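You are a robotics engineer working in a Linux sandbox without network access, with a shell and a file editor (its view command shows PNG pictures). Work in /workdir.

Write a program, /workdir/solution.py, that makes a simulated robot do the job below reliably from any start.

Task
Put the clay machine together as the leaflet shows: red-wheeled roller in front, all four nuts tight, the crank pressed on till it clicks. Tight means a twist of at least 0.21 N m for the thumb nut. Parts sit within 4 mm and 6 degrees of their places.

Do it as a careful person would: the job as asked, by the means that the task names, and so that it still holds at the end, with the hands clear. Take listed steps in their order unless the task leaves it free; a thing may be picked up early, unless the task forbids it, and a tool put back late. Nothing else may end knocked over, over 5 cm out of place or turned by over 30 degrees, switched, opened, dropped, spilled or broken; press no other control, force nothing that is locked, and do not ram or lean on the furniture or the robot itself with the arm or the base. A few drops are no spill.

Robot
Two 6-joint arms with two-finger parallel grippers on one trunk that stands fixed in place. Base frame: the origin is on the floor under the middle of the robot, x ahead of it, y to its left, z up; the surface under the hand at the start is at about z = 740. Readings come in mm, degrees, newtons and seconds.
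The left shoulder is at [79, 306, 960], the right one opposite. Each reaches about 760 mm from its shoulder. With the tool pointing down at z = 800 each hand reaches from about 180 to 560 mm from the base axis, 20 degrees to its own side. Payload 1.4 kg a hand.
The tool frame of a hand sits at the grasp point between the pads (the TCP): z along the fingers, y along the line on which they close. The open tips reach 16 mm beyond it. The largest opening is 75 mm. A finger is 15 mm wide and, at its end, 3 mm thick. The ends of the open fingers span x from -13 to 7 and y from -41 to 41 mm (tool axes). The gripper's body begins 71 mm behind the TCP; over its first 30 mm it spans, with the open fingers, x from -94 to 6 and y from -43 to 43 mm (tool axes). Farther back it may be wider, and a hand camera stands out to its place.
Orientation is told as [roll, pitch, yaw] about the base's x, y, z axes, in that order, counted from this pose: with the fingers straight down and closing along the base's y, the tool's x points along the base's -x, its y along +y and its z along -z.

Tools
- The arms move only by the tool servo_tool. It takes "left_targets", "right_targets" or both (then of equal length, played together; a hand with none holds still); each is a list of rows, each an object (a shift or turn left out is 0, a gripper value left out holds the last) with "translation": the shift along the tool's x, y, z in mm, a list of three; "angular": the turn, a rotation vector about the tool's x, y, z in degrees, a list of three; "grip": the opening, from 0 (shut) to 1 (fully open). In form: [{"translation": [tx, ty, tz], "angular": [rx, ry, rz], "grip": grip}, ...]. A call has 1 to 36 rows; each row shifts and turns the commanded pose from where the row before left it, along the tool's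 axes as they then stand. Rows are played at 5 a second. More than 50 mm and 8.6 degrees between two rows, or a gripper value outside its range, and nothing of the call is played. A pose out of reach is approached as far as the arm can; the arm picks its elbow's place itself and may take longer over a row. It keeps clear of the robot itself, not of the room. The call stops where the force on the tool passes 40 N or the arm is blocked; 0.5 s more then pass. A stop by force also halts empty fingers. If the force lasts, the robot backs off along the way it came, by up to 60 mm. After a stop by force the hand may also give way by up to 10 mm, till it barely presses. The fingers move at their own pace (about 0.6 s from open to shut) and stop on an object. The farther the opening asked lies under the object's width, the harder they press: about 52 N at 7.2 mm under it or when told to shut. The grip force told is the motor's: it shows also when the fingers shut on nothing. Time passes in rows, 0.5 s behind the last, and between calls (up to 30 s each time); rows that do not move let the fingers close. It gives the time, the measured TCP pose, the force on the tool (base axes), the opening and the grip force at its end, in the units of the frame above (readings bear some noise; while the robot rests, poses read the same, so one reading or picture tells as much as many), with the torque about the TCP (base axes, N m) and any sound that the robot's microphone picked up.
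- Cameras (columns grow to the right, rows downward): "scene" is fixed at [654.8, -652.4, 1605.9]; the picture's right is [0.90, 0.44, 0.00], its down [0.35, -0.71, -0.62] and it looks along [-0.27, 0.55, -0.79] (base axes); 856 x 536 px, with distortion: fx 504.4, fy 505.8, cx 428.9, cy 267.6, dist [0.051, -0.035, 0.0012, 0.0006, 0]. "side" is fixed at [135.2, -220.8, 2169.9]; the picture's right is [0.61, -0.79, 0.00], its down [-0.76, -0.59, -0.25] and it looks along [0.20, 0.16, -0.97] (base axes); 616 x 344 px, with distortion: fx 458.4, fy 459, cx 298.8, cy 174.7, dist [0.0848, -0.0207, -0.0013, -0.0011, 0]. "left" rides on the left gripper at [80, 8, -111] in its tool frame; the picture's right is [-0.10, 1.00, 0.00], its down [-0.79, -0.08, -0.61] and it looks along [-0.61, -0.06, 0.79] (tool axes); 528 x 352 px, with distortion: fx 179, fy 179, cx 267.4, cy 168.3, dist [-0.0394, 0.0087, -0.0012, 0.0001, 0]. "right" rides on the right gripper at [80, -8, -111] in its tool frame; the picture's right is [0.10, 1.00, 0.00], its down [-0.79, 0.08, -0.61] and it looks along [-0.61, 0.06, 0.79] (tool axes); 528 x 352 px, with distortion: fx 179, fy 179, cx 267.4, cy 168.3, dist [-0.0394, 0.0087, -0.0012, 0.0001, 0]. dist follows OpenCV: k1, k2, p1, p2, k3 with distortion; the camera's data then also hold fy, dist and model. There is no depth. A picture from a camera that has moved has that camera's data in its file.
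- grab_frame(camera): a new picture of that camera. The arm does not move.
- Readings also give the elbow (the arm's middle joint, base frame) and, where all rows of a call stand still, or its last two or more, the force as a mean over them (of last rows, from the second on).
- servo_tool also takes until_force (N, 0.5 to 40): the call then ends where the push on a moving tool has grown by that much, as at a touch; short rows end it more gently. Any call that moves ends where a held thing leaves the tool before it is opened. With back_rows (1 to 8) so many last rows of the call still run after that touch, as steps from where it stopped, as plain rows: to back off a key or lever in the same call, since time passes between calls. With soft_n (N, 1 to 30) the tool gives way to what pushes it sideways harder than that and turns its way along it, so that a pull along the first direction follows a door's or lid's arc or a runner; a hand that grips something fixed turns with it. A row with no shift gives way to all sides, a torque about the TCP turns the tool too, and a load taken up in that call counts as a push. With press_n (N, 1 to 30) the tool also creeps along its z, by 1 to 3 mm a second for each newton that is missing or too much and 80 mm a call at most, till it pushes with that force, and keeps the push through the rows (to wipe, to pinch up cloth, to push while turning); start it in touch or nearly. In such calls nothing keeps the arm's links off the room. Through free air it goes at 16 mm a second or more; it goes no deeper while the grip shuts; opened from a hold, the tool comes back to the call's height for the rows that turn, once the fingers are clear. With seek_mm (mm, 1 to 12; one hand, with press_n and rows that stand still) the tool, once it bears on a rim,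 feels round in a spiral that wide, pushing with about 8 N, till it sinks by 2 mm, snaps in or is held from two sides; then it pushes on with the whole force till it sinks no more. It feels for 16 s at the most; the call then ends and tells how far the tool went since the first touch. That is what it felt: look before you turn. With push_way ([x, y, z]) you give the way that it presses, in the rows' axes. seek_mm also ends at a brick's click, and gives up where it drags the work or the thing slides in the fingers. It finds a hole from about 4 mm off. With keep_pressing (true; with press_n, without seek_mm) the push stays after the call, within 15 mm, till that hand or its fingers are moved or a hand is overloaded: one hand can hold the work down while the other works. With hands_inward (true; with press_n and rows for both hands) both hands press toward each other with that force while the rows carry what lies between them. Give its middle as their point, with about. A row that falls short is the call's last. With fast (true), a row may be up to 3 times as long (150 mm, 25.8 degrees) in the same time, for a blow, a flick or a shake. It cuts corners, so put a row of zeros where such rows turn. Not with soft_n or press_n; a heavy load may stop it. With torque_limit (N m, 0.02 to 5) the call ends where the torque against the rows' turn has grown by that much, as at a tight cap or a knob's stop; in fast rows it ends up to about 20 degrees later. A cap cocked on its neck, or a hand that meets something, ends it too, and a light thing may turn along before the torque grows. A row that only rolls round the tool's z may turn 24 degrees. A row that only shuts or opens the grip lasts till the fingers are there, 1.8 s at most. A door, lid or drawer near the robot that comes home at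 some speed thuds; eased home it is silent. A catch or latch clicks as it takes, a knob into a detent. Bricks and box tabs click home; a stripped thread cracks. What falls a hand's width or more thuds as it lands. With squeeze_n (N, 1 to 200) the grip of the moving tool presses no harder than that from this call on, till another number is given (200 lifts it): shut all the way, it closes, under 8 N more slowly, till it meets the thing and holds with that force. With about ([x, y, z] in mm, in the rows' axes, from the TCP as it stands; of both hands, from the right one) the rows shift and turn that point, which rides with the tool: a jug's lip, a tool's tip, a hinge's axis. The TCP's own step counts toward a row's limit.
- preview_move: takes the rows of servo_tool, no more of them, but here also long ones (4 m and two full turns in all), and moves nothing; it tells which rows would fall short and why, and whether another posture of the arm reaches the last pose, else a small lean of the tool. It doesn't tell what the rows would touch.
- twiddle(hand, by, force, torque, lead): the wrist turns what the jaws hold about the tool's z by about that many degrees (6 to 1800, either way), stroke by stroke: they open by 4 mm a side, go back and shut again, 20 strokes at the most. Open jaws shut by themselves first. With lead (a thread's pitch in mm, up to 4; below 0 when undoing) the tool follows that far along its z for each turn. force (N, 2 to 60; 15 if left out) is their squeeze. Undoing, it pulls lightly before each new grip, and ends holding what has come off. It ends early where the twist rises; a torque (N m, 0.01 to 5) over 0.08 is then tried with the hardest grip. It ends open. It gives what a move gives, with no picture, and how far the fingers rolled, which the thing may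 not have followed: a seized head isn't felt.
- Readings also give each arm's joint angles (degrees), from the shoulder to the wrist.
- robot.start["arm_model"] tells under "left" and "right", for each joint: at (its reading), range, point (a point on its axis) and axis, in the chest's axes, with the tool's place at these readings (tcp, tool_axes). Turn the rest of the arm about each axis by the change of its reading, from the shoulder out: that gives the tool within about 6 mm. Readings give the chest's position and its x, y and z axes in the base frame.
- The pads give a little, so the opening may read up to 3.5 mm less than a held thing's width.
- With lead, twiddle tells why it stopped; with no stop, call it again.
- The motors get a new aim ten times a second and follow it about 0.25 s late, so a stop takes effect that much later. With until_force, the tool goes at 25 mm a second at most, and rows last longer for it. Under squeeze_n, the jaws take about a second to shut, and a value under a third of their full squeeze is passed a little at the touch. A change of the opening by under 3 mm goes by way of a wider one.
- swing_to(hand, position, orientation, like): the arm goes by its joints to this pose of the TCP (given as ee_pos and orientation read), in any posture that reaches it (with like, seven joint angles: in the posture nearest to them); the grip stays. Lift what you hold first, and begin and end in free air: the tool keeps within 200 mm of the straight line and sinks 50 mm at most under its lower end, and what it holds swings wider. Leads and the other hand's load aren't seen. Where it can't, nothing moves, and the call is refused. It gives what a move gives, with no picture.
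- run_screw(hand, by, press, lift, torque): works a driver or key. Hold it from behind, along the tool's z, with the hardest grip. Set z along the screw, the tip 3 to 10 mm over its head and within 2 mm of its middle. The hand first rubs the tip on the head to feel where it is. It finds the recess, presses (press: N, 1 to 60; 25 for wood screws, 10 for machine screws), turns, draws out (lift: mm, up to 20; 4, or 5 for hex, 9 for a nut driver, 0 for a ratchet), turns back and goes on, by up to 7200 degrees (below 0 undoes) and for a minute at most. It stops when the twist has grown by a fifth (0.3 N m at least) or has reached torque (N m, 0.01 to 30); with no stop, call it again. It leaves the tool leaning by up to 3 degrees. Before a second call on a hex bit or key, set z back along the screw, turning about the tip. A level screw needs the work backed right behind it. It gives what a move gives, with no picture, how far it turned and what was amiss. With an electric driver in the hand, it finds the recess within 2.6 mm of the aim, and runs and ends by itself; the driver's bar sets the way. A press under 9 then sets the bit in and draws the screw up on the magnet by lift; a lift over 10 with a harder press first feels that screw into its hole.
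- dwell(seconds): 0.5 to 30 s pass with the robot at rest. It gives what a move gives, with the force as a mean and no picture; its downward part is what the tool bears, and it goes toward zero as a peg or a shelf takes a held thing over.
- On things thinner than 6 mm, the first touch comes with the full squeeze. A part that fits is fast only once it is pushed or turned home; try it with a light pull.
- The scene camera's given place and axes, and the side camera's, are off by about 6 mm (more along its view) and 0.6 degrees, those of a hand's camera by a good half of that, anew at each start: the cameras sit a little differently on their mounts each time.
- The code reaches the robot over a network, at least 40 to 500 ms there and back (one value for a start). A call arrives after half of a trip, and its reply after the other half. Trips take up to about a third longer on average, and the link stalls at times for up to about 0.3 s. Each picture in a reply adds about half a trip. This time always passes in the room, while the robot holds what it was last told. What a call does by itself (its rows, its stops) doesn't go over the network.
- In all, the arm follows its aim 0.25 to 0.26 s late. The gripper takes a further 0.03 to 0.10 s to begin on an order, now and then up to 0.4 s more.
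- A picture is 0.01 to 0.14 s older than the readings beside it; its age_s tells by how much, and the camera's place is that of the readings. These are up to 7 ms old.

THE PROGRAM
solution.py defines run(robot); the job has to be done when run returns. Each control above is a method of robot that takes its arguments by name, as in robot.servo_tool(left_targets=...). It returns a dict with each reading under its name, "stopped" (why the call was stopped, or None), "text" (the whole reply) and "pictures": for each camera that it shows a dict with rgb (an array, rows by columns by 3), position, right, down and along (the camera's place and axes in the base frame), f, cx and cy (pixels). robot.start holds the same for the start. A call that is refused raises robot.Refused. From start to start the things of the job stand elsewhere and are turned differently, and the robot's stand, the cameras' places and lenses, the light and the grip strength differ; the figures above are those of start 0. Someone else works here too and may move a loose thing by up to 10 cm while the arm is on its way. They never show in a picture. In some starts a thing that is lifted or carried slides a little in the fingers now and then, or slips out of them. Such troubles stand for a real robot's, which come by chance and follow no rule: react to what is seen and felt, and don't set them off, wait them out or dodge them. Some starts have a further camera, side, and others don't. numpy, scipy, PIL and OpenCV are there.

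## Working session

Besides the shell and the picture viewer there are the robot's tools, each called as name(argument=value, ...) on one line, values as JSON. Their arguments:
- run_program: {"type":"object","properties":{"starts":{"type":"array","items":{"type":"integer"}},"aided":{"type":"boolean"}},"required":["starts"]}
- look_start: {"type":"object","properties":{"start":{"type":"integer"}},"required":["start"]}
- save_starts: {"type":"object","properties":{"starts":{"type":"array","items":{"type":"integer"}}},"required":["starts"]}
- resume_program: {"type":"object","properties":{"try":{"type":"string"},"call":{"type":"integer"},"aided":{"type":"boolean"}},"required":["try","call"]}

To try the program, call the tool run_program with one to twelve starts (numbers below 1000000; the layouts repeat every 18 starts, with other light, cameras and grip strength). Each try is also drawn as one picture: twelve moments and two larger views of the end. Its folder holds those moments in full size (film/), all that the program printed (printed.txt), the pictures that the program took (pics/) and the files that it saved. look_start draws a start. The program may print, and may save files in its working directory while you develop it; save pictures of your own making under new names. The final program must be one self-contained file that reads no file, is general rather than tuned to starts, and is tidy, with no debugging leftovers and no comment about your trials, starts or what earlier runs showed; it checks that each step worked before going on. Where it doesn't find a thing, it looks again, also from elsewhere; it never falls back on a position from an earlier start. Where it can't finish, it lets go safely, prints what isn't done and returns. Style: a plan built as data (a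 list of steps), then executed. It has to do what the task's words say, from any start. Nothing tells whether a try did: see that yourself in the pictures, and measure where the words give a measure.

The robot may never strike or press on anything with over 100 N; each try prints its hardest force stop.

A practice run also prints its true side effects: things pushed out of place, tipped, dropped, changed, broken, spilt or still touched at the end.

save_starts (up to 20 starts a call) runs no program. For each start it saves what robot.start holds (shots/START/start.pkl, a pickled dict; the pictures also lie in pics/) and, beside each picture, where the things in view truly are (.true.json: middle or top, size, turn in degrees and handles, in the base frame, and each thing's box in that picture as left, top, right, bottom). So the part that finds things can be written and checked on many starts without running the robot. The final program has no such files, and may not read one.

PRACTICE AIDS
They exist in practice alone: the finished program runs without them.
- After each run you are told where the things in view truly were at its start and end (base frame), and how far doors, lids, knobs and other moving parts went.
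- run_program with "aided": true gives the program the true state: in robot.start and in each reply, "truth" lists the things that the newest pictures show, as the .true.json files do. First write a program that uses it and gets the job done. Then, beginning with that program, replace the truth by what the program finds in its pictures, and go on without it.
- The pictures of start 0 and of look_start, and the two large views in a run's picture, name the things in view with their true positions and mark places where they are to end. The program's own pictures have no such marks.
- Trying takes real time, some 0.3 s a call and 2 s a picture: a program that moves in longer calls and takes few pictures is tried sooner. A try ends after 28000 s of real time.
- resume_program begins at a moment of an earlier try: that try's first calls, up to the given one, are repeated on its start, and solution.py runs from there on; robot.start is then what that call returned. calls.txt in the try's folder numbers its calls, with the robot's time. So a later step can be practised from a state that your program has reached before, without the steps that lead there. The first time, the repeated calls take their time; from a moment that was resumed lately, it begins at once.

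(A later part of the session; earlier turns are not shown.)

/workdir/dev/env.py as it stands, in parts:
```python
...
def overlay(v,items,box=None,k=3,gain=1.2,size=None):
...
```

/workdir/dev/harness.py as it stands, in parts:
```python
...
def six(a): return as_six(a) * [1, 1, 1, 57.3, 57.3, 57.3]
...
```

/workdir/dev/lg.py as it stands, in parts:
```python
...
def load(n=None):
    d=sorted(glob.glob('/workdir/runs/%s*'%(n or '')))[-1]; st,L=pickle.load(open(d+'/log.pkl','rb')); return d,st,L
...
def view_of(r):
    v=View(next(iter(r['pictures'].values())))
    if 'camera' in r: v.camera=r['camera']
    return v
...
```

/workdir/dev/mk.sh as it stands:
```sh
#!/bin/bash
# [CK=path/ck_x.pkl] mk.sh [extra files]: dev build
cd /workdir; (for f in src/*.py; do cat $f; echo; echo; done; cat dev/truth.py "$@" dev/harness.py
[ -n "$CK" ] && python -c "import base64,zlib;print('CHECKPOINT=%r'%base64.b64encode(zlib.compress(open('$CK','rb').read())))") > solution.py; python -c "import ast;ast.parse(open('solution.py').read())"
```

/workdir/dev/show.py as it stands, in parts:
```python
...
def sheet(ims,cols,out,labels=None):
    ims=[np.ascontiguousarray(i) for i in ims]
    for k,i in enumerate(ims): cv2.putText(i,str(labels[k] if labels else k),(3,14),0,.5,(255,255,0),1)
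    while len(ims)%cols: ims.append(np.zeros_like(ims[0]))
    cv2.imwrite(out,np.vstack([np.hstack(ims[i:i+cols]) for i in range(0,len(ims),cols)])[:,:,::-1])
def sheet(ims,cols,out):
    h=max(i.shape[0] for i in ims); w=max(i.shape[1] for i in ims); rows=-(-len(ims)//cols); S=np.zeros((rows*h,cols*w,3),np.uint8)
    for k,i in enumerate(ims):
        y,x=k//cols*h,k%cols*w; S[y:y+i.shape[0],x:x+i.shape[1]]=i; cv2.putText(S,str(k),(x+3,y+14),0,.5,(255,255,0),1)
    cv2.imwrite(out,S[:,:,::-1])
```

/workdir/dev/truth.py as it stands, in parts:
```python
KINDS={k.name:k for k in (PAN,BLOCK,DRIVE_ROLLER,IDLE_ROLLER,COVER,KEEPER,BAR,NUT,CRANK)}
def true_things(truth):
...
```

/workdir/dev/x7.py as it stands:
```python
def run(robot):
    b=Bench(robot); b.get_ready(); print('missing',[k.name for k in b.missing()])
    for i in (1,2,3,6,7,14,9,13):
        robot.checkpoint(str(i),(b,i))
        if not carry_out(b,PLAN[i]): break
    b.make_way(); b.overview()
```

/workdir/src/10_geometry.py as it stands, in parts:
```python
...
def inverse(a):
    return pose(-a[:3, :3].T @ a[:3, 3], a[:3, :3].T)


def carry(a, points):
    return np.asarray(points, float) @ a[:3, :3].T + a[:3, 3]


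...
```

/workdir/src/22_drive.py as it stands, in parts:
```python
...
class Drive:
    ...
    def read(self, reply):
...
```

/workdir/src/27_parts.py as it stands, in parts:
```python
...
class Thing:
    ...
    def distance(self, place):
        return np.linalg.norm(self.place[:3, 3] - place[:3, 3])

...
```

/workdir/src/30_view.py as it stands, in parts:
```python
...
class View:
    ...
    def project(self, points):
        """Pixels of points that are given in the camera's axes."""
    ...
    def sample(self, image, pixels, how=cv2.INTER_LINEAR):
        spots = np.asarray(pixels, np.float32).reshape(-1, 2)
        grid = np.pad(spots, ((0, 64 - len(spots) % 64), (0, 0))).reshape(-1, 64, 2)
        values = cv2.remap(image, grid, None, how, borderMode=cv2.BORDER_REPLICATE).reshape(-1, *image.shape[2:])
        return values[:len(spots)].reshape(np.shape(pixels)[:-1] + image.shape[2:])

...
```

```bash
cd /workdir && cat src/65_nuts.py src/70_crank.py src/80_plan.py dev/truth.py dev/lg.py dev/env.py
```

```text
# ---------------------------------------------------------------- tightening the nuts

THREAD_PITCH, THREAD_LENGTH = 1.25, 7.5
TIGHT, AIMED_TWIST = 0.21, 0.3


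def around(seat, azimuths, heights, grip):
    """The poses of a hand that holds a nut at these azimuths and heights over its seat."""
    azimuths, heights = np.broadcast_arrays(azimuths, heights)
    return np.array([seat @ flat_pose(0, 0, height, azimuth) for azimuth, height in zip(azimuths, heights)]) @ grip.tool


def best_stroke(bench, nut, seat):
    """The hand and grip that turn a nut best, and the azimuths at which a stroke begins and ends."""
    azimuths, strokes = np.arange(175, -180, -5), []
    for hand, grip in product(bench.hands, grips_of(NUT)):
        tools = around(seat, azimuths, 0, grip)
        fine = np.maximum(hand.strain(tools), hand.strain(lifted(tools, 16))) < 1.3
        points = gripper_points(46)
        for index in np.flatnonzero(fine):
            fine[index] = clearance(carry(tools[index], points[points[:, 2] < -10]), bench.others(nut)) > 5
        edges = np.flatnonzero(np.diff(np.r_[0, fine, 0])).reshape(-1, 2)
        for first, beyond in edges:
            middle, half = azimuths[first:beyond].mean(), min(2.5 * (beyond - first - 1), 85)
            strokes.append((2 * half - 2 * max(grip.pitch - 22, 0) - max(15 - grip.pitch, 0), hand, grip, middle + half, middle - half))
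    if not strokes:
        raise Setback("no hand can turn the nut")
    return max(strokes, key=lambda stroke: stroke[0])[1:]


def arc(start, end):
    """Azimuths, row by row, of a turn that begins and ends gently."""
    steps = np.r_[0.4, np.ones(int(abs(end - start) / 7.4)), 0.6, 0.25]
    return start + (end - start) * np.cumsum(steps) / steps.sum()


def tighten(bench, nut, seat):
    """Turns a nut down its stud stroke by stroke, until two grips in a row meet the twist that is asked for."""
    hand, grip, first, last = best_stroke(bench, nut, seat)
    drive = hand.drive
    bench.robot.tag = "tighten"  # dev
    bench.make_way(hand)
    hand.travel(hand.within_reach(around(seat, [first], 45, grip)[0]), grip=46)
    bench.observe(hand)

    def azimuth():
        return yaw_of(inverse(seat) @ hand.tool() @ inverse(grip.tool))

    turned, drift, stops = 0.0, np.zeros(3), 0
    while turned < 1.6 * 360 * THREAD_LENGTH / THREAD_PITCH and stops < 6:
        height = max(THREAD_LENGTH - THREAD_PITCH * turned / 360, 0)
        if turned:
            back = arc(azimuth(), first)
            heights = height + 10 * np.r_[np.minimum(np.arange(1, len(back) + 1) / 3, 1), 1 - eased(4)]
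            drive.follow(hand.curve(shifted(around(seat, np.r_[back, [first] * 4], heights, grip), -drift)), free=False)
        else:
            hand.glide(around(seat, [first], height, grip)[0], pace=6)
        miss = (hand.tool() - around(seat, [first], height, grip)[0])[:3, 3]
        drift += 0.6 * np.clip(miss, -5, 5)
        bench.robot.note(miss=miss)  # dev
        if np.linalg.norm(miss) > 5:
            turned += 0.1
            stops += 0.5
            continue
        if not grip.width - 4 < hand.grip(0) < grip.width + 3:
            hand.grip(46)
            raise Setback("the fingers do not meet the nut")
        aims, _ = drive.leading(hand.curve(around(seat, arc(first, last), height - 3, grip)), drive.angles)
        drive.send([*aims, aims[-1]], torque_limit=AIMED_TWIST)
        stroke, twist, stopped = first - azimuth(), drive.torque[2], "torque" in str(drive.reply["stopped"])
        turned += max(stroke, 0.1)
        bench.robot.note(stroke=(stroke, turned, twist, drive.reply["stopped"]))  # dev
        if drive.adrift:
            drive.anchor()
        drive.send([drive.resting(drive.angles), drive.resting(drive.angles)], {1: 46})
        if stopped and stops >= 1 and stroke < 30:
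            hand.glide(lifted(hand.tool(), 25), hand.within_reach(lifted(hand.tool(), 70)), free=False)
            return turned, twist
        stops = stops + 1 if stopped else 0
    raise Setback("the nut does not come tight")


def screw_on(bench, hand, step):
    """Starts the held nut on its stud and tightens it."""
    nut, seat = hand.load, bench.frame.place @ pose(step.seat)
    bench.robot.tag = "set nut"  # dev
    way = step.way(bench, hand, hand.hold)
    if way.tool is None:
        raise Setback("the nut cannot be set on as planned")
    hover(bench, hand, lifted(way.place, step.entry + 20))
    lower(bench, hand, lifted(onto_studs(bench, hand, lifted(way.place, step.entry)), THREAD_LENGTH - step.entry))
    let_go(hand, seat, 16)
    nut.fitted = True
    print("   tight", tighten(bench, nut, seat))  # dev
# ---------------------------------------------------------------- pressing the crank on

def way_to_press(hand, grip, seat, others, reach):
    """The best way to bring the crank to its seat from reach mm outside; it may stand at any angle on its shaft."""
    angles = np.arange(-30, 91, 7.5)
    places = np.array([seat @ pose(rotation=turn(EY, angle)) for angle in angles])
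    tools = places @ grip.tool
    outside = shifted(tools, -reach * seat[:3, 1])
    costs = np.maximum(hand.strain(tools), hand.strain(outside)) + (90 - angles) / 200

    def crowded(index):
        points = carry(tools[index], gripper_points(round(grip.width + 8)))
        return crowding(min(clearance(points, others), points[:, 2].min() - TABLE), 8)

    cost, index = cheapest(costs, crowded)
    return Way() if index is None else Way(cost, tools[index], places[index])


def press_on(bench, hand, step):
    """Starts the held crank on the shaft and presses it home, harder and harder until it clicks."""
    crank, drive, out = hand.load, hand.drive, -bench.frame.place[:3, 1]
    bench.robot.tag = "crank"  # dev
    way = step.way(bench, hand, hand.hold)
    if way.tool is None:
        raise Setback("the crank cannot be brought to its shaft as planned")
    hover(bench, hand, shifted(way.place, (step.entry + 18) * out))
    find_way_in(bench, hand, shifted(way.place, step.entry * out), np.c_[EX, EZ, -EY], (1.2, 1.4))
    offset = (hand.load_place() - way.place)[:3, 3]
    home = hand.calibration.angles(shifted(way.place, offset - out * (offset @ out)) @ inverse(hand.held))
    lead = drive.leading([home], hand.calibration.angles(shifted(hand.tool(), 10 * out)))[0][0]
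    for force in range(0, 33, 4):
        drive.send(np.linspace(drive.aim, lead + drive.yielding(home, -force * out), 5)[[1, 2, 3, 4, 4]])
        print("   press", force, six(inverse(way.place) @ hand.load_place()), drive.force, drive.width, drive.heard, drive.reply["stopped"], [(t["centre"], t["yaw"], t["tilt"]) for t in drive.reply.get("truth", []) if t["name"] in ("crank", "drive roller")])  # dev
        if "click" in drive.heard or drive.reply["stopped"]:
            break
    clicked = "click" in drive.heard
    drive.send(np.linspace(drive.aim, drive.resting(drive.angles), 6)[1:])
    let_go(hand, way.place, 10)
    crank.fitted = True
# ---------------------------------------------------------------- the plan

@dataclass
class Step:
    name: str
    kind: Kind
    seat: tuple                   # its place in the machine's axes
    entry: float                  # how far from its seat it meets the machine
    fit: object = set_in
    start: object = onto_studs

    def way(self, bench, hand, grip):
        seat = bench.frame.place @ pose(self.seat)
        others = [thing for thing in bench.others() if thing.fitted or thing.kind is not self.kind]
        if self.fit is press_on:
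            return way_to_press(hand, grip, seat, others, self.entry + 12)
        return way_to_set(hand, self.kind, grip, seat, others, self.entry + 12)


PLAN = [
    Step("crumb pan", PAN, (0, 0, 8.5), 40, start=into_bay),
    Step("left bearing block", BLOCK, (0, STUD_Y, 60), 67),
    Step("right bearing block", BLOCK, (0, -STUD_Y, 60), 67),
    Step("red-wheeled roller", DRIVE_ROLLER, (-13.5, 0, 72), 27, start=into_slots),
    Step("blue-wheeled roller", IDLE_ROLLER, (13.5, 0, 72), 27, start=into_slots),
    Step("drive cover", COVER, (0, 103.5, 8), 80, start=into_bay),
    Step("left roller keeper", KEEPER, (0, STUD_Y, 88), 39),
    Step("right roller keeper", KEEPER, (0, -STUD_Y, 88), 39),
    Step("rear tie bar", BAR, (STUD_X, 0, 99.5), 27.5),
    Step("front tie bar", BAR, (-STUD_X, 0, 99.5), 27.5),
    Step("rear left nut", NUT, (STUD_X, STUD_Y, 111.5), 15.5, screw_on),
    Step("front left nut", NUT, (-STUD_X, STUD_Y, 111.5), 15.5, screw_on),
    Step("rear right nut", NUT, (STUD_X, -STUD_Y, 111.5), 15.5, screw_on),
    Step("front right nut", NUT, (-STUD_X, -STUD_Y, 111.5), 15.5, screw_on),
    Step("crank", CRANK, (-13.5, -94, 72), 15, press_on),
]


def choose_trip(bench, step):
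    """The best first trip among all loose parts of the step's kind."""
    seat = bench.frame.place @ pose(step.seat)
    trips = [Carry(np.inf)]
    for thing in bench.things:
        if thing.kind is step.kind and not thing.fitted:
            trip = plan_carry(bench.hands, thing, bench.others(thing), lambda hand, grip: step.way(bench, hand, grip).cost,
                              bench.ground)
            trip.cost += thing.distance(seat) / 1000
            trips.append(trip)
    if len(trips) == 1:
        raise Setback(f"no {step.kind.name} is to be seen")
    trip = min(trips, key=lambda trip: trip.cost)
    if trip.cost == np.inf:
        raise Setback(f"no hand can bring the {step.kind.name} to its place")
    return trip


def free_hands(bench):
    """Lays back what a hand still holds, and notes what it has lost."""
    for hand in bench.hands:
        if hand.load is not None and hand.grip(0) < hand.hold.width - 4:
            bench.things.remove(hand.load)
            hand.load, hand.drive.weight = None, 0.0
        if hand.load is not None:
            lay_down(bench, hand, hand.load.place)


def carry_out(bench, step):
    """Does one step of the plan, trying again after each setback; tells whether it is done."""
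    for _ in range(8):
        try:
            free_hands(bench)
            bench.search(step.kind)
            trip = choose_trip(bench, step)
            print(step.name, trip.hand.side, "cost %.1f" % trip.cost, "az", trip.grip.azimuth, "pitch", trip.grip.pitch, trip.grip.spot, None if trip.spot is None else six(trip.spot))  # dev
            take(bench, trip)
            if trip.spot is None:
                step.fit(bench, trip.hand, step)
                return True
            lay_down(bench, trip.hand, trip.spot)
        except (Setback, bench.robot.Refused) as setback:
            print(f"{step.name}: {setback}")
    return False
KINDS={k.name:k for k in (PAN,BLOCK,DRIVE_ROLLER,IDLE_ROLLER,COVER,KEEPER,BAR,NUT,CRANK)}
def true_things(truth):
    out=[]
    for t in truth:
        k=KINDS.get(t['name'])
        if k is None: continue
        yaw=t['yaw']+{'crumb pan':90,'bearing block':90,'roller keeper':90,'tie bar':90,'drive cover':90}.get(k.name,0)
        off={'drive roller':(0,3,0),'idle roller':(0,-7.5,0),'crank':(-24.5,29,0)}.get(k.name,(0,0,0))
        out.append(Thing(k,flat_pose(*t['centre'][:2],TABLE+k.rest,yaw)@pose(off)))
    return out
GOALS=[(PAN,(0,0,7),55),(BLOCK,(0,75,58),70),(BLOCK,(0,-75,58),70),(DRIVE_ROLLER,(-13.5,0,69),40),(IDLE_ROLLER,(13.5,0,69),40),(COVER,(0,103.5,7),80),
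 (KEEPER,(0,75,86),42),(KEEPER,(0,-75,86),42),(BAR,(37,0,97),30),(BAR,(-37,0,97),30)]+[(NUT,(x,y,109),18) for x in(37,-37) for y in(75,-75)]
exec(open('/workdir/dev/env.py').read()); exec(open('/workdir/dev/truth.py').read()); exec(open('/workdir/dev/harness.py').read())
def load(n=None):
    d=sorted(glob.glob('/workdir/runs/%s*'%(n or '')))[-1]; st,L=pickle.load(open(d+'/log.pkl','rb')); return d,st,L
def brief(L,a=0,b=None):
    for r in L[a:b]:
        if r['call']=='grab_frame': print(r['n'],r['tag'],'pic',r['args']['camera'],np.round(r.get('frame',0),2),r.get('part',(0,0,0))[:3],r.get('load',(0,0,0))[:3]); continue
        h='left' if 'left_targets' in r['args'] or r['args'].get('hand')=='left' else 'right'
        print(r['n'],r['tag'],h[0],len(r['args'].get(h+'_targets',[])),'t%.1f'%r['time_s'],r[h+'_ee_pos'],np.array(r[h+'_joint angles'])[JOINTS],r[h+'_width'],r[h+'_contact_force'],r['stopped'] or '')
def view_of(r):
    v=View(next(iter(r['pictures'].values())))
    if 'camera' in r: v.camera=r['camera']
    return v
def show(L,idx,F,extra=(),box=None,k=3,cols=2,out='v/a.png',size=None,gain=1.2):
    ims=[]
    for i in idx:
        r=next(x for x in L if x['n']==i); v=view_of(r); items=[]
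        if 'load' in r: items.append((KINDS[r['load'][0]].shape,r['mount']@r['load'][3]))
        if 'part' in r: items.append((KINDS[r['part'][0]].shape,inverse(v.camera)@r['part'][3]))
        if F is not None: items.append((FRAME.shape,inverse(v.camera)@F))
        items+=[(s,inverse(v.camera)@T) for s,T in extra]
        ims.append(overlay(v,items,box=box,k=k,size=size,gain=gain))
    sheet(ims,cols,out)
import sys,glob,pickle,json,os,time
sys.path.insert(0,'/workdir/dev')
for _f in sorted(glob.glob('/workdir/src/*.py')): exec(compile(open(_f).read(),_f,'exec'))
from show import pics,sheet
from zoom import zoom
np.set_printoptions(precision=2,suppress=True,linewidth=200)
def overlay(v,items,box=None,k=3,gain=1.2,size=None):
    pts=[];cols=[(255,0,255),(255,255,0),(0,255,0),(0,255,255),(255,80,0)]
    for i,(s,T) in enumerate(items):
        P,_=v.visible_edges(s,T,[o for j,o in enumerate(items) if j!=i]); 
        if len(P): pts.append((v.project(carry(T,P)),cols[i%5]))
    if box is None:
        A=np.vstack([p for p,_ in pts]) if pts else np.array([[264,100.]]); c=(A.min(0)+A.max(0))/2; w,h=size or (np.ptp(A,axis=0)+30).astype(int)
        x0=int(np.clip(c[0]-w/2,0,v.size[0]-w));y0=int(np.clip(c[1]-h/2,0,v.size[1]-h)); box=(x0,y0,x0+w,y0+h)
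    return zoom(v.rgb,box,k,pts,grid=False,gain=gain)
def bundle(build,p,free,views,places,sig,widths=(2,1.5,1,1,.7,.7),verbose=True):
    p=dict(p); places=list(places); n=len(free); G=list(places)
    for w in widths:
        s=build(p); alt=[]
        for k in free:
            a=build({**p,k:p[k]+1e-6}); a.points=np.array([x[0] for x in a.samples])[s.kept]; a.tangents=s.tangents; alt.append(a)
        data=[]
        for v,T in zip(views,places):
            eye=inverse(T)[:3,3]; P,D=s.contours(eye); keep=v.shows(carry(T,P))&~s.hides(eye,P)
            J,o,st=match_edges(v,P[keep],D[keep],T,np.ceil(2*w+1))
            Js=np.stack([((a.contours(eye)[0]-P)[keep]*J[:,:3]).sum(1)*1e6 for a in alt],1); data.append((Js,J,o,st))
        x=np.zeros(n+6*len(views))
        for it in range(6):
            H=np.diag(np.r_[np.ones(n)*.05,np.tile(1/sig**2,len(views))]); b=-H@np.r_[np.zeros(n),np.concatenate([as_six(inverse(g)@T) for g,T in zip(G,places)])]; sc=[]
            for i,(Js,J,o,st) in enumerate(data):
                ix=np.r_[np.arange(n),n+6*i+np.arange(6)]; A=np.c_[Js,J]; f,wt=best_peaks(o,st,A@x[ix],w)
                H[np.ix_(ix,ix)]+=(A.T*wt)@A; b[ix]+=A.T@(wt*f); sc.append(wt.mean())
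            x=np.linalg.solve(H,b)
        for k,d in zip(free,x): p[k]+=d
        places=[T@nudge(x[n+6*i:n+6*i+6]) for i,T in enumerate(places)]
    if verbose: print({k:(round(float(p[k]),2),round(float(e),2)) for k,e in zip(free,np.sqrt(np.diag(np.linalg.inv(H))))},np.array(sc))
    return p,places
```

```bash
cd /workdir && dev/mk.sh dev/x7.py
```

```text
(no output)
```

run_program(starts=[16,0,13,5], aided=true)

```text
start 16: the program ran to its end; ended at 558 s after 206 calls; force stops 0; side effects: none; picture: runs/025_start16/film.png
truly, at the start (base frame, mm): crumb pan middle [295.0, -232.0, 750.0], turned -85.0 degrees; bearing block middle [508.0, 368.0, 754.0], turned 144.0 degrees; roller keeper middle [622.0, 191.0, 752.0], turned -20.0 degrees; tie bar middle [412.0, -242.0, 746.0], turned 106.0 degrees; bearing block middle [421.0, 257.0, 754.0], turned -111.0 degrees; roller keeper middle [688.0, 333.0, 752.0], turned -1.0 degrees; tie bar middle [500.0, -272.0, 746.0], turned 81.0 degrees; drive roller middle [296.0, -41.0, 760.0], turned -13.0 degrees; idle roller middle [357.0, -44.0, 760.0], turned -13.0 degrees; drive cover middle [393.0, 382.0, 791.0], turned 53.0 degrees; crank middle [578.0, -194.0, 750.0], turned -8.0 degrees; thumb nut middle [387.0, 187.0, 748.0], turned -62.0 degrees; thumb nut middle [357.0, 115.0, 748.0], turned 4.0 degrees; thumb nut middle [504.0, 228.0, 748.0], turned 23.0 degrees; thumb nut middle [559.0, 152.0, 748.0], turned -59.0 degrees; roller rest middle [327.0, -44.0, 747.0], turned -103.0 degrees
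truly, at the end (base frame, mm): crumb pan middle [295.0, -232.0, 750.0], turned -85.0 degrees; bearing block middle [508.0, 368.0, 754.0], turned 144.0 degrees; roller keeper middle [622.0, 191.0, 752.0], turned -20.0 degrees; tie bar middle [412.0, -242.0, 746.0], turned 106.0 degrees; bearing block middle [511.0, 64.0, 814.0], turned -90.0 degrees; roller keeper middle [688.0, 333.0, 752.0], turned -1.0 degrees; tie bar middle [500.0, -272.0, 746.0], turned 81.0 degrees; drive roller middle [296.0, -41.0, 760.0], turned -13.0 degrees; idle roller middle [357.0, -44.0, 760.0], turned -13.0 degrees; drive cover middle [393.0, 382.0, 791.0], turned 53.0 degrees; crank middle [578.0, -194.0, 750.0], turned -8.0 degrees; thumb nut middle [387.0, 187.0, 748.0], turned -62.0 degrees; thumb nut middle [357.0, 115.0, 748.0], turned 4.0 degrees; thumb nut middle [504.0, 228.0, 748.0], turned 23.0 degrees; thumb nut middle [559.0, 152.0, 748.0], turned -59.0 degrees; stepping stone middle [550.0, -585.0, 747.0], turned -90.0 degrees
missing []
checkpoint 1 call 25
left bearing block left cost 0.2 az 0 pitch 22.5 [0. 0. 4.] None
checkpoint 2 call 60
right bearing block left cost 1.9 az 180 pitch 45.0 [0. 0. 4.] None
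right bearing block: the bearing block is not where it was
right bearing block left cost 1.9 az 180 pitch 45.0 [0. 0. 4.] None
right bearing block: the bearing block is not where it was
right bearing block: no bearing block is to be seen
right bearing block: no bearing block is to be seen
right bearing block: no bearing block is to be seen
right bearing block: no bearing block is to be seen
right bearing block: no bearing block is to be seen
right bearing block: no bearing block is to be seen

start 0: the program ran to its end; ended at 554 s after 174 calls; force stops 0; side effects: none; picture: runs/025_start0/film.png
truly, at the start (base frame, mm): crumb pan middle [394.0, -412.0, 750.0], turned -83.0 degrees; bearing block middle [362.0, 270.0, 754.0], turned -31.0 degrees; roller keeper middle [683.0, -199.0, 752.0], turned 172.0 degrees; tie bar middle [470.0, -375.0, 746.0], turned -92.0 degrees; bearing block middle [504.0, 146.0, 754.0], turned 70.0 degrees; roller keeper middle [670.0, 91.0, 752.0], turned 176.0 degrees; tie bar middle [513.0, -297.0, 746.0], turned 94.0 degrees; drive roller middle [380.0, -182.0, 760.0], turned 4.0 degrees; idle roller middle [440.0, -168.0, 760.0], turned 4.0 degrees; drive cover middle [555.0, 279.0, 791.0], turned 79.0 degrees; crank middle [609.0, -342.0, 750.0], turned -29.0 degrees; thumb nut middle [461.0, 215.0, 748.0], turned -126.0 degrees; thumb nut middle [330.0, 3.0, 748.0], turned -159.0 degrees; thumb nut middle [465.0, 85.0, 748.0], turned -23.0 degrees; thumb nut middle [610.0, 55.0, 748.0], turned -77.0 degrees; roller rest middle [411.0, -176.0, 747.0], turned -86.0 degrees
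truly, at the end (base frame, mm): crumb pan middle [394.0, -412.0, 750.0], turned -83.0 degrees; bearing block middle [560.0, -186.0, 814.0], turned -90.0 degrees; roller keeper middle [683.0, -199.0, 752.0], turned 172.0 degrees; tie bar middle [470.0, -375.0, 746.0], turned -92.0 degrees; bearing block middle [560.0, -35.0, 814.0], turned 90.0 degrees; roller keeper middle [670.0, 91.0, 752.0], turned 176.0 degrees; tie bar middle [513.0, -297.0, 746.0], turned 94.0 degrees; drive roller middle [546.0, -116.0, 812.0], turned 0.0 degrees; idle roller middle [439.0, -168.0, 760.0], turned 4.0 degrees; drive cover middle [555.0, 279.0, 791.0], turned 79.0 degrees; crank middle [609.0, -342.0, 750.0], turned -29.0 degrees; thumb nut middle [461.0, 215.0, 748.0], turned -126.0 degrees; thumb nut middle [330.0, 3.0, 748.0], turned -159.0 degrees; thumb nut middle [465.0, 85.0, 748.0], turned -23.0 degrees; thumb nut middle [610.0, 55.0, 748.0], turned -77.0 degrees; roller rest middle [410.0, -176.0, 747.0], turned -86.0 degrees
missing []
checkpoint 1 call 25
left bearing block left cost 1.6 az 0 pitch 45.0 [0. 0. 4.] None
checkpoint 2 call 68
right bearing block right cost 2.7 az 0 pitch 45.0 [0. 0. 4.] None
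checkpoint 3 call 92
red-wheeled roller right cost 0.5 az 90 pitch 30.0 [ 0.  0. -8.] None
checkpoint 6 call 109
left roller keeper right cost 4.6 az 0 pitch 45.0 [ 0.  0. -1.] None
left roller keeper: the roller keeper is not where it was
left roller keeper right cost 4.8 az 180 pitch 45.0 [ 0.  0. -1.] None
left roller keeper: the roller keeper is not where it was
left roller keeper right cost 2.4 az 180 pitch 30.0 [ 0.  0. -1.] None
left roller keeper: the roller keeper is not where it was
left roller keeper right cost 1.5 az 180 pitch 30.0 [ 0.  0. -1.] None
left roller keeper: the roller keeper is not where it was
left roller keeper right cost 1.3 az 0 pitch 37.5 [ 0.  0. -1.] None
left roller keeper: the roller keeper is not where it was
left roller keeper right cost 1.3 az 0 pitch 37.5 [ 0.  0. -1.] None
left roller keeper: the roller keeper is not where it was
left roller keeper right cost 1.7 az 180 pitch 30.0 [ 0.  0. -1.] None
left roller keeper: the roller keeper is not where it was
left roller keeper left cost 4.5 az 0 pitch 7.5 [ 0.  0. -1.] [364.46 126.65 752.     0.     0.   -60.  ]
left roller keeper: the roller keeper is not where it was

start 13: the program ran to its end; ended at 574 s after 187 calls; force stops 0; side effects: none; picture: runs/025_start13/film.png
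truly, at the start (base frame, mm): crumb pan middle [362.0, -458.0, 750.0], turned -33.0 degrees; bearing block middle [646.0, 185.0, 754.0], turned -28.0 degrees; roller keeper middle [616.0, -45.0, 752.0], turned 4.0 degrees; tie bar middle [540.0, -405.0, 746.0], turned 176.0 degrees; bearing block middle [388.0, 208.0, 754.0], turned -13.0 degrees; roller keeper middle [546.0, 143.0, 752.0], turned -58.0 degrees; tie bar middle [457.0, -213.0, 746.0], turned -19.0 degrees; drive roller middle [310.0, -69.0, 760.0], turned 13.0 degrees; idle roller middle [366.0, -45.0, 760.0], turned 13.0 degrees; drive cover middle [638.0, 290.0, 791.0], turned 22.0 degrees; crank middle [557.0, -328.0, 750.0], turned -33.0 degrees; thumb nut middle [288.0, 229.0, 748.0], turned 100.0 degrees; thumb nut middle [389.0, 92.0, 748.0], turned -89.0 degrees; thumb nut middle [492.0, 320.0, 748.0], turned -121.0 degrees; thumb nut middle [638.0, 102.0, 748.0], turned -70.0 degrees; roller rest middle [339.0, -58.0, 747.0], turned -77.0 degrees
truly, at the end (base frame, mm): crumb pan middle [362.0, -458.0, 750.0], turned -33.0 degrees; bearing block middle [455.0, 147.0, 754.0], turned -30.0 degrees; roller keeper middle [616.0, -45.0, 752.0], turned 4.0 degrees; tie bar middle [540.0, -405.0, 746.0], turned 176.0 degrees; bearing block middle [509.0, 15.0, 814.0], turned 89.0 degrees; roller keeper middle [546.0, 143.0, 752.0], turned -58.0 degrees; tie bar middle [457.0, -213.0, 746.0], turned -19.0 degrees; drive roller middle [310.0, -69.0, 760.0], turned 13.0 degrees; idle roller middle [366.0, -45.0, 760.0], turned 13.0 degrees; drive cover middle [638.0, 290.0, 791.0], turned 22.0 degrees; crank middle [557.0, -328.0, 750.0], turned -33.0 degrees; thumb nut middle [288.0, 229.0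, 748.0], turned 100.0 degrees; thumb nut middle [389.0, 92.0, 748.0], turned -89.0 degrees; thumb nut middle [492.0, 320.0, 748.0], turned -121.0 degrees; thumb nut middle [638.0, 102.0, 748.0], turned -70.0 degrees
missing ['idle roller']
checkpoint 1 call 25
left bearing block left cost 0.3 az 180 pitch 22.5 [0. 0. 4.] None
checkpoint 2 call 45
right bearing block left cost 5.3 az 0 pitch 37.5 [0. 0. 4.] [445.5  149.27 740.     0.     0.    60.  ]
right bearing block right cost 0.6 az 0 pitch 30.0 [0. 0. 4.] None
right bearing block: the bearing block is not where it was
right bearing block right cost 0.6 az 180 pitch 30.0 [0. 0. 4.] None
right bearing block: the bearing block is not where it was
right bearing block: no bearing block is to be seen
right bearing block: no bearing block is to be seen
right bearing block: no bearing block is to be seen
right bearing block: no bearing block is to be seen
right bearing block: no bearing block is to be seen

start 5: the program ran to its end; ended at 421 s after 124 calls; force stops 0; side effects: none; picture: runs/025_start5/film.png
truly, at the start (base frame, mm): crumb pan middle [386.0, -314.0, 750.0], turned -149.0 degrees; bearing block middle [521.0, 402.0, 754.0], turned 66.0 degrees; roller keeper middle [432.0, 139.0, 752.0], turned 118.0 degrees; tie bar middle [488.0, -282.0, 746.0], turned -87.0 degrees; bearing block middle [454.0, 257.0, 754.0], turned 80.0 degrees; roller keeper middle [494.0, 328.0, 752.0], turned -95.0 degrees; tie bar middle [545.0, -243.0, 746.0], turned 77.0 degrees; drive roller middle [371.0, -39.0, 760.0], turned 13.0 degrees; idle roller middle [427.0, -15.0, 760.0], turned 13.0 degrees; drive cover middle [737.0, 368.0, 791.0], turned 52.0 degrees; crank middle [637.0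, -300.0, 750.0], turned 28.0 degrees; thumb nut middle [320.0, 243.0, 748.0], turned -82.0 degrees; thumb nut middle [334.0, 154.0, 748.0], turned 129.0 degrees; thumb nut middle [570.0, 219.0, 748.0], turned 109.0 degrees; thumb nut middle [584.0, 167.0, 748.0], turned -164.0 degrees; roller rest middle [400.0, -28.0, 747.0], turned -76.0 degrees
truly, at the end (base frame, mm): crumb pan middle [386.0, -314.0, 750.0], turned -149.0 degrees; bearing block middle [424.0, 228.0, 754.0], turned 150.0 degrees; roller keeper middle [432.0, 139.0, 752.0], turned 118.0 degrees; tie bar middle [488.0, -282.0, 746.0], turned -87.0 degrees; bearing block middle [561.0, 64.0, 814.0], turned 90.0 degrees; roller keeper middle [494.0, 328.0, 752.0], turned -95.0 degrees; tie bar middle [545.0, -243.0, 746.0], turned 77.0 degrees; drive roller middle [371.0, -39.0, 760.0], turned 13.0 degrees; idle roller middle [427.0, -15.0, 760.0], turned 13.0 degrees; drive cover middle [737.0, 368.0, 791.0], turned 52.0 degrees; crank middle [637.0, -300.0, 750.0], turned 28.0 degrees; thumb nut middle [320.0, 243.0, 748.0], turned -82.0 degrees; thumb nut middle [334.0, 154.0, 748.0], turned 129.0 degrees; thumb nut middle [570.0, 219.0, 748.0], turned 109.0 degrees; thumb nut middle [584.0, 167.0, 748.0], turned -164.0 degrees
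missing []
checkpoint 1 call 25
left bearing block left cost 0.5 az 180 pitch 30.0 [0. 0. 4.] None
checkpoint 2 call 46
right bearing block left cost 5.3 az 180 pitch 22.5 [0. 0. 4.] [ 441.27  235.77  740.     -0.     -0.   -120.01]
right bearing block right cost 2.1 az 0 pitch 45.0 [0. 0. 4.] None
right bearing block: the bearing block is not where it was
right bearing block right cost 2.0 az 0 pitch 45.0 [0. 0. 4.] None
right bearing block: the bearing block is not where it was
right bearing block right cost 1.3 az 0 pitch 37.5 [0. 0. 4.] None
right bearing block: the bearing block is not where it was
right bearing block right cost 1.3 az 0 pitch 37.5 [0. 0. 4.] None
right bearing block: the bearing block is not where it was
right bearing block right cost 1.3 az 0 pitch 37.5 [0. 0. 4.] None
right bearing block: the bearing block is not where it was
right bearing block right cost 1.3 az 0 pitch 37.5 [0. 0. 4.] None
right bearing block: the bearing block is not where it was
right bearing block right cost 1.3 az 180 pitch 37.5 [0. 0. 4.] None
right bearing block: the bearing block is not where it was
```

```bash
cd /workdir && cat > dev/q1.py <<'E'
exec(open('/workdir/dev/lg.py').read())
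for n in sys.argv[1:]:
    d,st,L=load(n); print(d)
    for r in L:
        if r['call']=='grab_frame' and r['tag'].startswith('take') and 'part' in r:
            tr=[t for t in true_things(r.get('truth',[])) if t.kind.name==r['part'][0]]
            P=r['part'][3]
            t=min(tr,key=lambda t:t.distance(P)) if tr else None
            print(r['n'],r['args']['camera'],'frame',np.round(r['frame'],2),r['part'][0],'%.2f %d paint %.2f'%(r['part'][1],r['part'][2],r['paint']),six(P), None if t is None else six(inverse(t.place)@P)[:3])
E
python dev/q1.py 025_start16 025_start0 025_start13 025_start5
```

```text
/workdir/runs/025_start16
28 left frame [  0.67 662.  ] bearing block 0.76 190 paint 1.00 [421.23 249.23 741.08  -0.49  -0.18 158.89] [ 3.   -7.17  1.08]
30 left frame [  0.65 551.  ] bearing block 0.66 196 paint 0.43 [421.01 248.36 740.86  -0.2    0.51 158.85] [ 3.11 -8.06  0.86]
62 left frame [0. 0.] bearing block 0.64 193 paint 0.99 [510.16 358.26 739.59  -0.52  -0.6   53.38] [ 6.61  7.47 -0.41]
64 left frame [0. 0.] bearing block 0.52 190 paint 0.25 [509.98 358.74 739.48   0.09  -0.12  53.71] [ 6.33  7.04 -0.52]
69 left frame [0. 0.] bearing block 0.65 200 paint 0.96 [510.27 360.43 739.64  -0.3   -0.59  53.6 ] [ 4.79  6.29 -0.36]
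71 left frame [0. 0.] bearing block 0.55 206 paint 0.25 [510.1  359.72 739.39   0.12  -0.15  53.86] [ 5.46  6.57 -0.61]
/workdir/runs/025_start0
28 left frame [  0.62 894.  ] bearing block 0.80 169 paint 1.00 [492.03 149.24 740.85  -0.3   -0.09 160.4 ] [12.36  1.05  0.85]
30 left frame [  0.63 772.  ] bearing block 0.65 166 paint 0.90 [491.35 148.9  740.79  -0.34   0.16 160.36] [12.88  1.6   0.79]
73 right frame [0. 0.] bearing block 0.72 158 paint 0.98 [352.93 276.27 744.66   0.52  -0.32  59.2 ] [ 0.71 11.    4.66]
75 right frame [0. 0.] bearing block 0.64 140 paint 0.33 [352.05 273.47 740.1    0.03   0.27  59.26] [-2.15 10.32  0.1 ]
94 right frame [  0.53 746.  ] drive roller 0.60 202 paint 1.00 [ 369.06 -172.62  757.23    0.14   -0.08    3.76] [-10.26   7.12  -2.77]
96 right frame [  0.52 688.  ] drive roller 0.61 217 paint 1.00 [ 369.75 -171.92  757.48    0.3    -0.02    3.78] [-9.52  7.78 -2.52]
111 right frame [  0.55 282.  ] roller keeper 0.61 190 paint 1.00 [ 672.11 -194.35  751.54    0.28    0.23   82.74] [ -3.09 -11.43  -0.46]
113 right frame [  0.58 204.  ] roller keeper 0.57 181 paint 0.00 [ 671.33 -195.15  751.91    0.35    0.34   82.49] [ -2.19 -12.1   -0.09]
119 right frame [  0.54 284.  ] roller keeper 0.62 188 paint 1.00 [ 671.82 -194.73  751.29    0.44    0.19   82.68] [ -2.68 -11.67  -0.71]
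121 right frame [  0.55 169.  ] roller keeper 0.57 188 paint 0.00 [ 671.41 -195.06  752.25    0.37    0.28   82.44] [ -2.29 -12.03   0.25]
126 right frame [0. 0.] roller keeper 0.07 132 paint 0.02 [ 284.15 -509.34  751.1     0.13   -0.08  131.6 ] [ 362.83 -351.78   -0.9 ]
131 right frame [0. 0.] roller keeper 0.00 138 paint 0.00 [ 316.37 -551.48  752.      0.      0.    131.11] [ 400.07 -314.      0.  ]
136 right frame [0. 0.] roller keeper 0.00 142 paint 0.00 [ 326.18 -623.    752.      0.      0.    132.68] [ 469.54 -294.34    0.  ]
141 right frame [0. 0.] roller keeper 0.00 143 paint 0.00 [ 333.76 -632.18  752.     -0.     -0.    133.04] [ 477.57 -285.55    0.  ]
146 right frame [0. 0.] roller keeper 0.01 128 paint 0.00 [ 307.5  -546.5   752.1    -0.01    0.02  132.67] [ 396.38 -323.48    0.1 ]
171 left frame [  0.64 613.  ] roller keeper 0.31 130 paint 0.00 [317.4  343.63 752.02   0.02   0.04   0.42] [-227.42 -369.37    0.02]
/workdir/runs/025_start13
29 left frame [  0.59 563.  ] bearing block 0.68 175 paint 1.00 [380.73 210.16 741.02  -0.36   0.15  76.9 ] [0.46 7.57 1.02]
31 left frame [  0.52 467.  ] bearing block 0.65 190 paint 0.99 [380.07 210.03 740.42  -0.07   0.28  76.87] [0.19 8.18 0.42]
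47 left frame [0. 0.] bearing block 0.60 249 paint 1.00 [638.56 185.28 738.74   0.03  -0.3   61.68] [-3.24  6.7  -1.26]
49 left frame [0. 0.] bearing block 0.57 233 paint 0.81 [638.65 185.84 738.47   0.07  -0.2   61.76] [-2.71  6.89 -1.53]
62 right frame [  0.58 197.  ] bearing block 0.76 170 paint 0.93 [448.47 148.03 740.84   0.16   0.06  59.59] [-2.37  6.18  0.84]
64 right frame [  0.4 233. ] bearing block 0.71 159 paint 0.25 [449.1  148.24 740.73   0.37  -0.04  59.62] [-1.88  5.73  0.73]
71 right frame [  0.56 177.  ] bearing block 0.77 173 paint 0.93 [448.67 148.27 740.45   0.07  -0.02  59.7 ] [-2.07  6.11  0.45]
73 right frame [  0.41 218.  ] bearing block 0.71 160 paint 0.28 [449.16 147.76 740.76   0.11   0.02  59.54] [-2.26  5.44  0.76]
/workdir/runs/025_start5
28 left frame [  0.58 867.  ] bearing block 0.66 194 paint 1.00 [470.11 262.62 741.74  -0.37   0.48 169.45] [-14.89  -8.33   1.74]
30 left frame [  0.53 789.  ] bearing block 0.56 186 paint 0.52 [470.52 262.01 741.16  -0.56   0.54 169.35] [-15.4   -7.8    1.16]
48 left frame [  0.51 622.  ] bearing block 0.62 205 paint 1.00 [536.38 407.32 740.91  -0.15   0.6  155.96] [-11.89 -11.11   0.91]
50 left frame [  0.46 618.  ] bearing block 0.61 192 paint 0.47 [537.03 407.97 741.6   -0.16   0.06 156.13] [-12.21 -11.98   1.6 ]
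64 right frame [ 0.62 57.  ] bearing block 0.75 166 paint 0.68 [ 442.71  233.42  739.24   -0.12    0.08 -120.32] [-14.05  13.49  -0.76]
66 right frame [ 0.41 42.  ] bearing block 0.70 161 paint 0.07 [ 442.54  233.06  739.58   -0.05   -0.19 -120.42] [-13.65  13.52  -0.42]
73 right frame [0. 0.] bearing block 0.80 169 paint 0.81 [442.05 233.45 739.93  -0.15   0.02  59.62] [-13.74  12.91  -0.07]
75 right frame [ 0.41 71.  ] bearing block 0.70 157 paint 0.13 [442.57 233.51 739.4   -0.2    0.09  59.84] [-14.06  13.33  -0.6 ]
82 right frame [  0.38 150.  ] bearing block 0.77 174 paint 0.85 [442.13 235.   739.8    0.5    0.13  59.74] [-15.13  12.2   -0.2 ]
84 right frame [0. 0.] bearing block 0.64 234 paint 0.08 [441.55 235.64 738.87   0.34   0.23  59.84] [-15.4   11.38  -1.13]
91 right frame [  0.41 163.  ] bearing block 0.75 174 paint 0.85 [442.14 233.37 740.54   0.35   0.3   59.76] [-13.72  13.03   0.54]
93 right frame [0. 0.] bearing block 0.63 231 paint 0.09 [441.26 236.01 738.77   0.26   0.14  59.77] [-15.56  10.94  -1.23]
100 right frame [  0.39 159.  ] bearing block 0.76 168 paint 0.87 [442.61 233.94 739.88   0.34   0.04  59.71] [-14.45  13.14  -0.12]
102 right frame [0. 0.] bearing block 0.66 233 paint 0.06 [441.73 234.25 737.17   0.17   0.36  59.69] [-14.28  12.23  -2.83]
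109 right frame [  0.38 149.  ] bearing block 0.76 167 paint 0.87 [442.18 234.54 739.96   0.24  -0.04  59.79] [-14.76  12.48  -0.04]
111 right frame [0. 0.] bearing block 0.66 235 paint 0.10 [443.14 235.09 738.75   0.28   0.09  59.64] [-15.71  13.03  -1.25]
118 right frame [  0.39 165.  ] bearing block 0.77 172 paint 0.89 [443.01 234.08 739.67   0.2    0.06  59.68] [-14.77  13.42  -0.33]
120 right frame [0. 0.] bearing block 0.67 230 paint 0.13 [443.27 234.69 738.83   0.3    0.13  59.6 ] [-15.43  13.34  -1.17]
```

```bash
cd /workdir && cat > dev/q2.py <<'E'
exec(open('/workdir/dev/lg.py').read())
ims=[]
for n,idx in (('025_start16',(62,64)),('025_start0',(111,113)),('025_start5',(64,66))):
    d,st,L=load(n)
    for i in idx:
        r=next(x for x in L if x['n']==i); v=view_of(r)
        ims.append(overlay(v,[(KINDS[r['part'][0]].shape,inverse(v.camera)@r['part'][3])],box=(0,0,528,352),k=1,gain=1))
        sp=v.project(carry(inverse(v.camera)@r['part'][3],KINDS[r['part'][0]].paint[1])); print(v.sample(v.rgb,sp).tolist(), np.median(v.rgb.reshape(-1,3),0))
sheet(ims,2,'v/a.png')
E
python dev/q2.py
```

```text
[[182, 161, 131], [178, 158, 129], [159, 142, 112], [160, 142, 113], [161, 143, 114], [162, 143, 115], [146, 128, 100], [131, 114, 87]] [87. 77. 61.]
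[[145, 127, 100], [157, 137, 110], [96, 83, 62], [96, 82, 63], [94, 82, 62], [97, 83, 64], [112, 98, 75], [109, 95, 73]] [94. 84. 66.]
[[37, 35, 34], [37, 36, 36], [38, 36, 35], [37, 36, 35], [38, 36, 35], [38, 37, 36], [41, 40, 39], [39, 39, 37], [44, 43, 41], [44, 43, 41]] [116. 110.  98.]
[[34, 32, 30], [33, 32, 30], [36, 35, 32], [38, 36, 33], [38, 37, 33], [41, 40, 36], [45, 44, 41], [42, 41, 38], [46, 44, 42], [45, 43, 40]] [99. 96. 89.]
[[130, 114, 88], [140, 123, 96], [128, 112, 88], [125, 107, 85], [128, 113, 88], [120, 104, 80], [169, 152, 122], [160, 143, 114]] [102.  92.  74.]
[[130, 115, 92], [108, 96, 74], [79, 68, 52], [78, 67, 52], [78, 68, 52], [75, 65, 48], [98, 85, 66], [94, 81, 62]] [104.  94.  76.]
```

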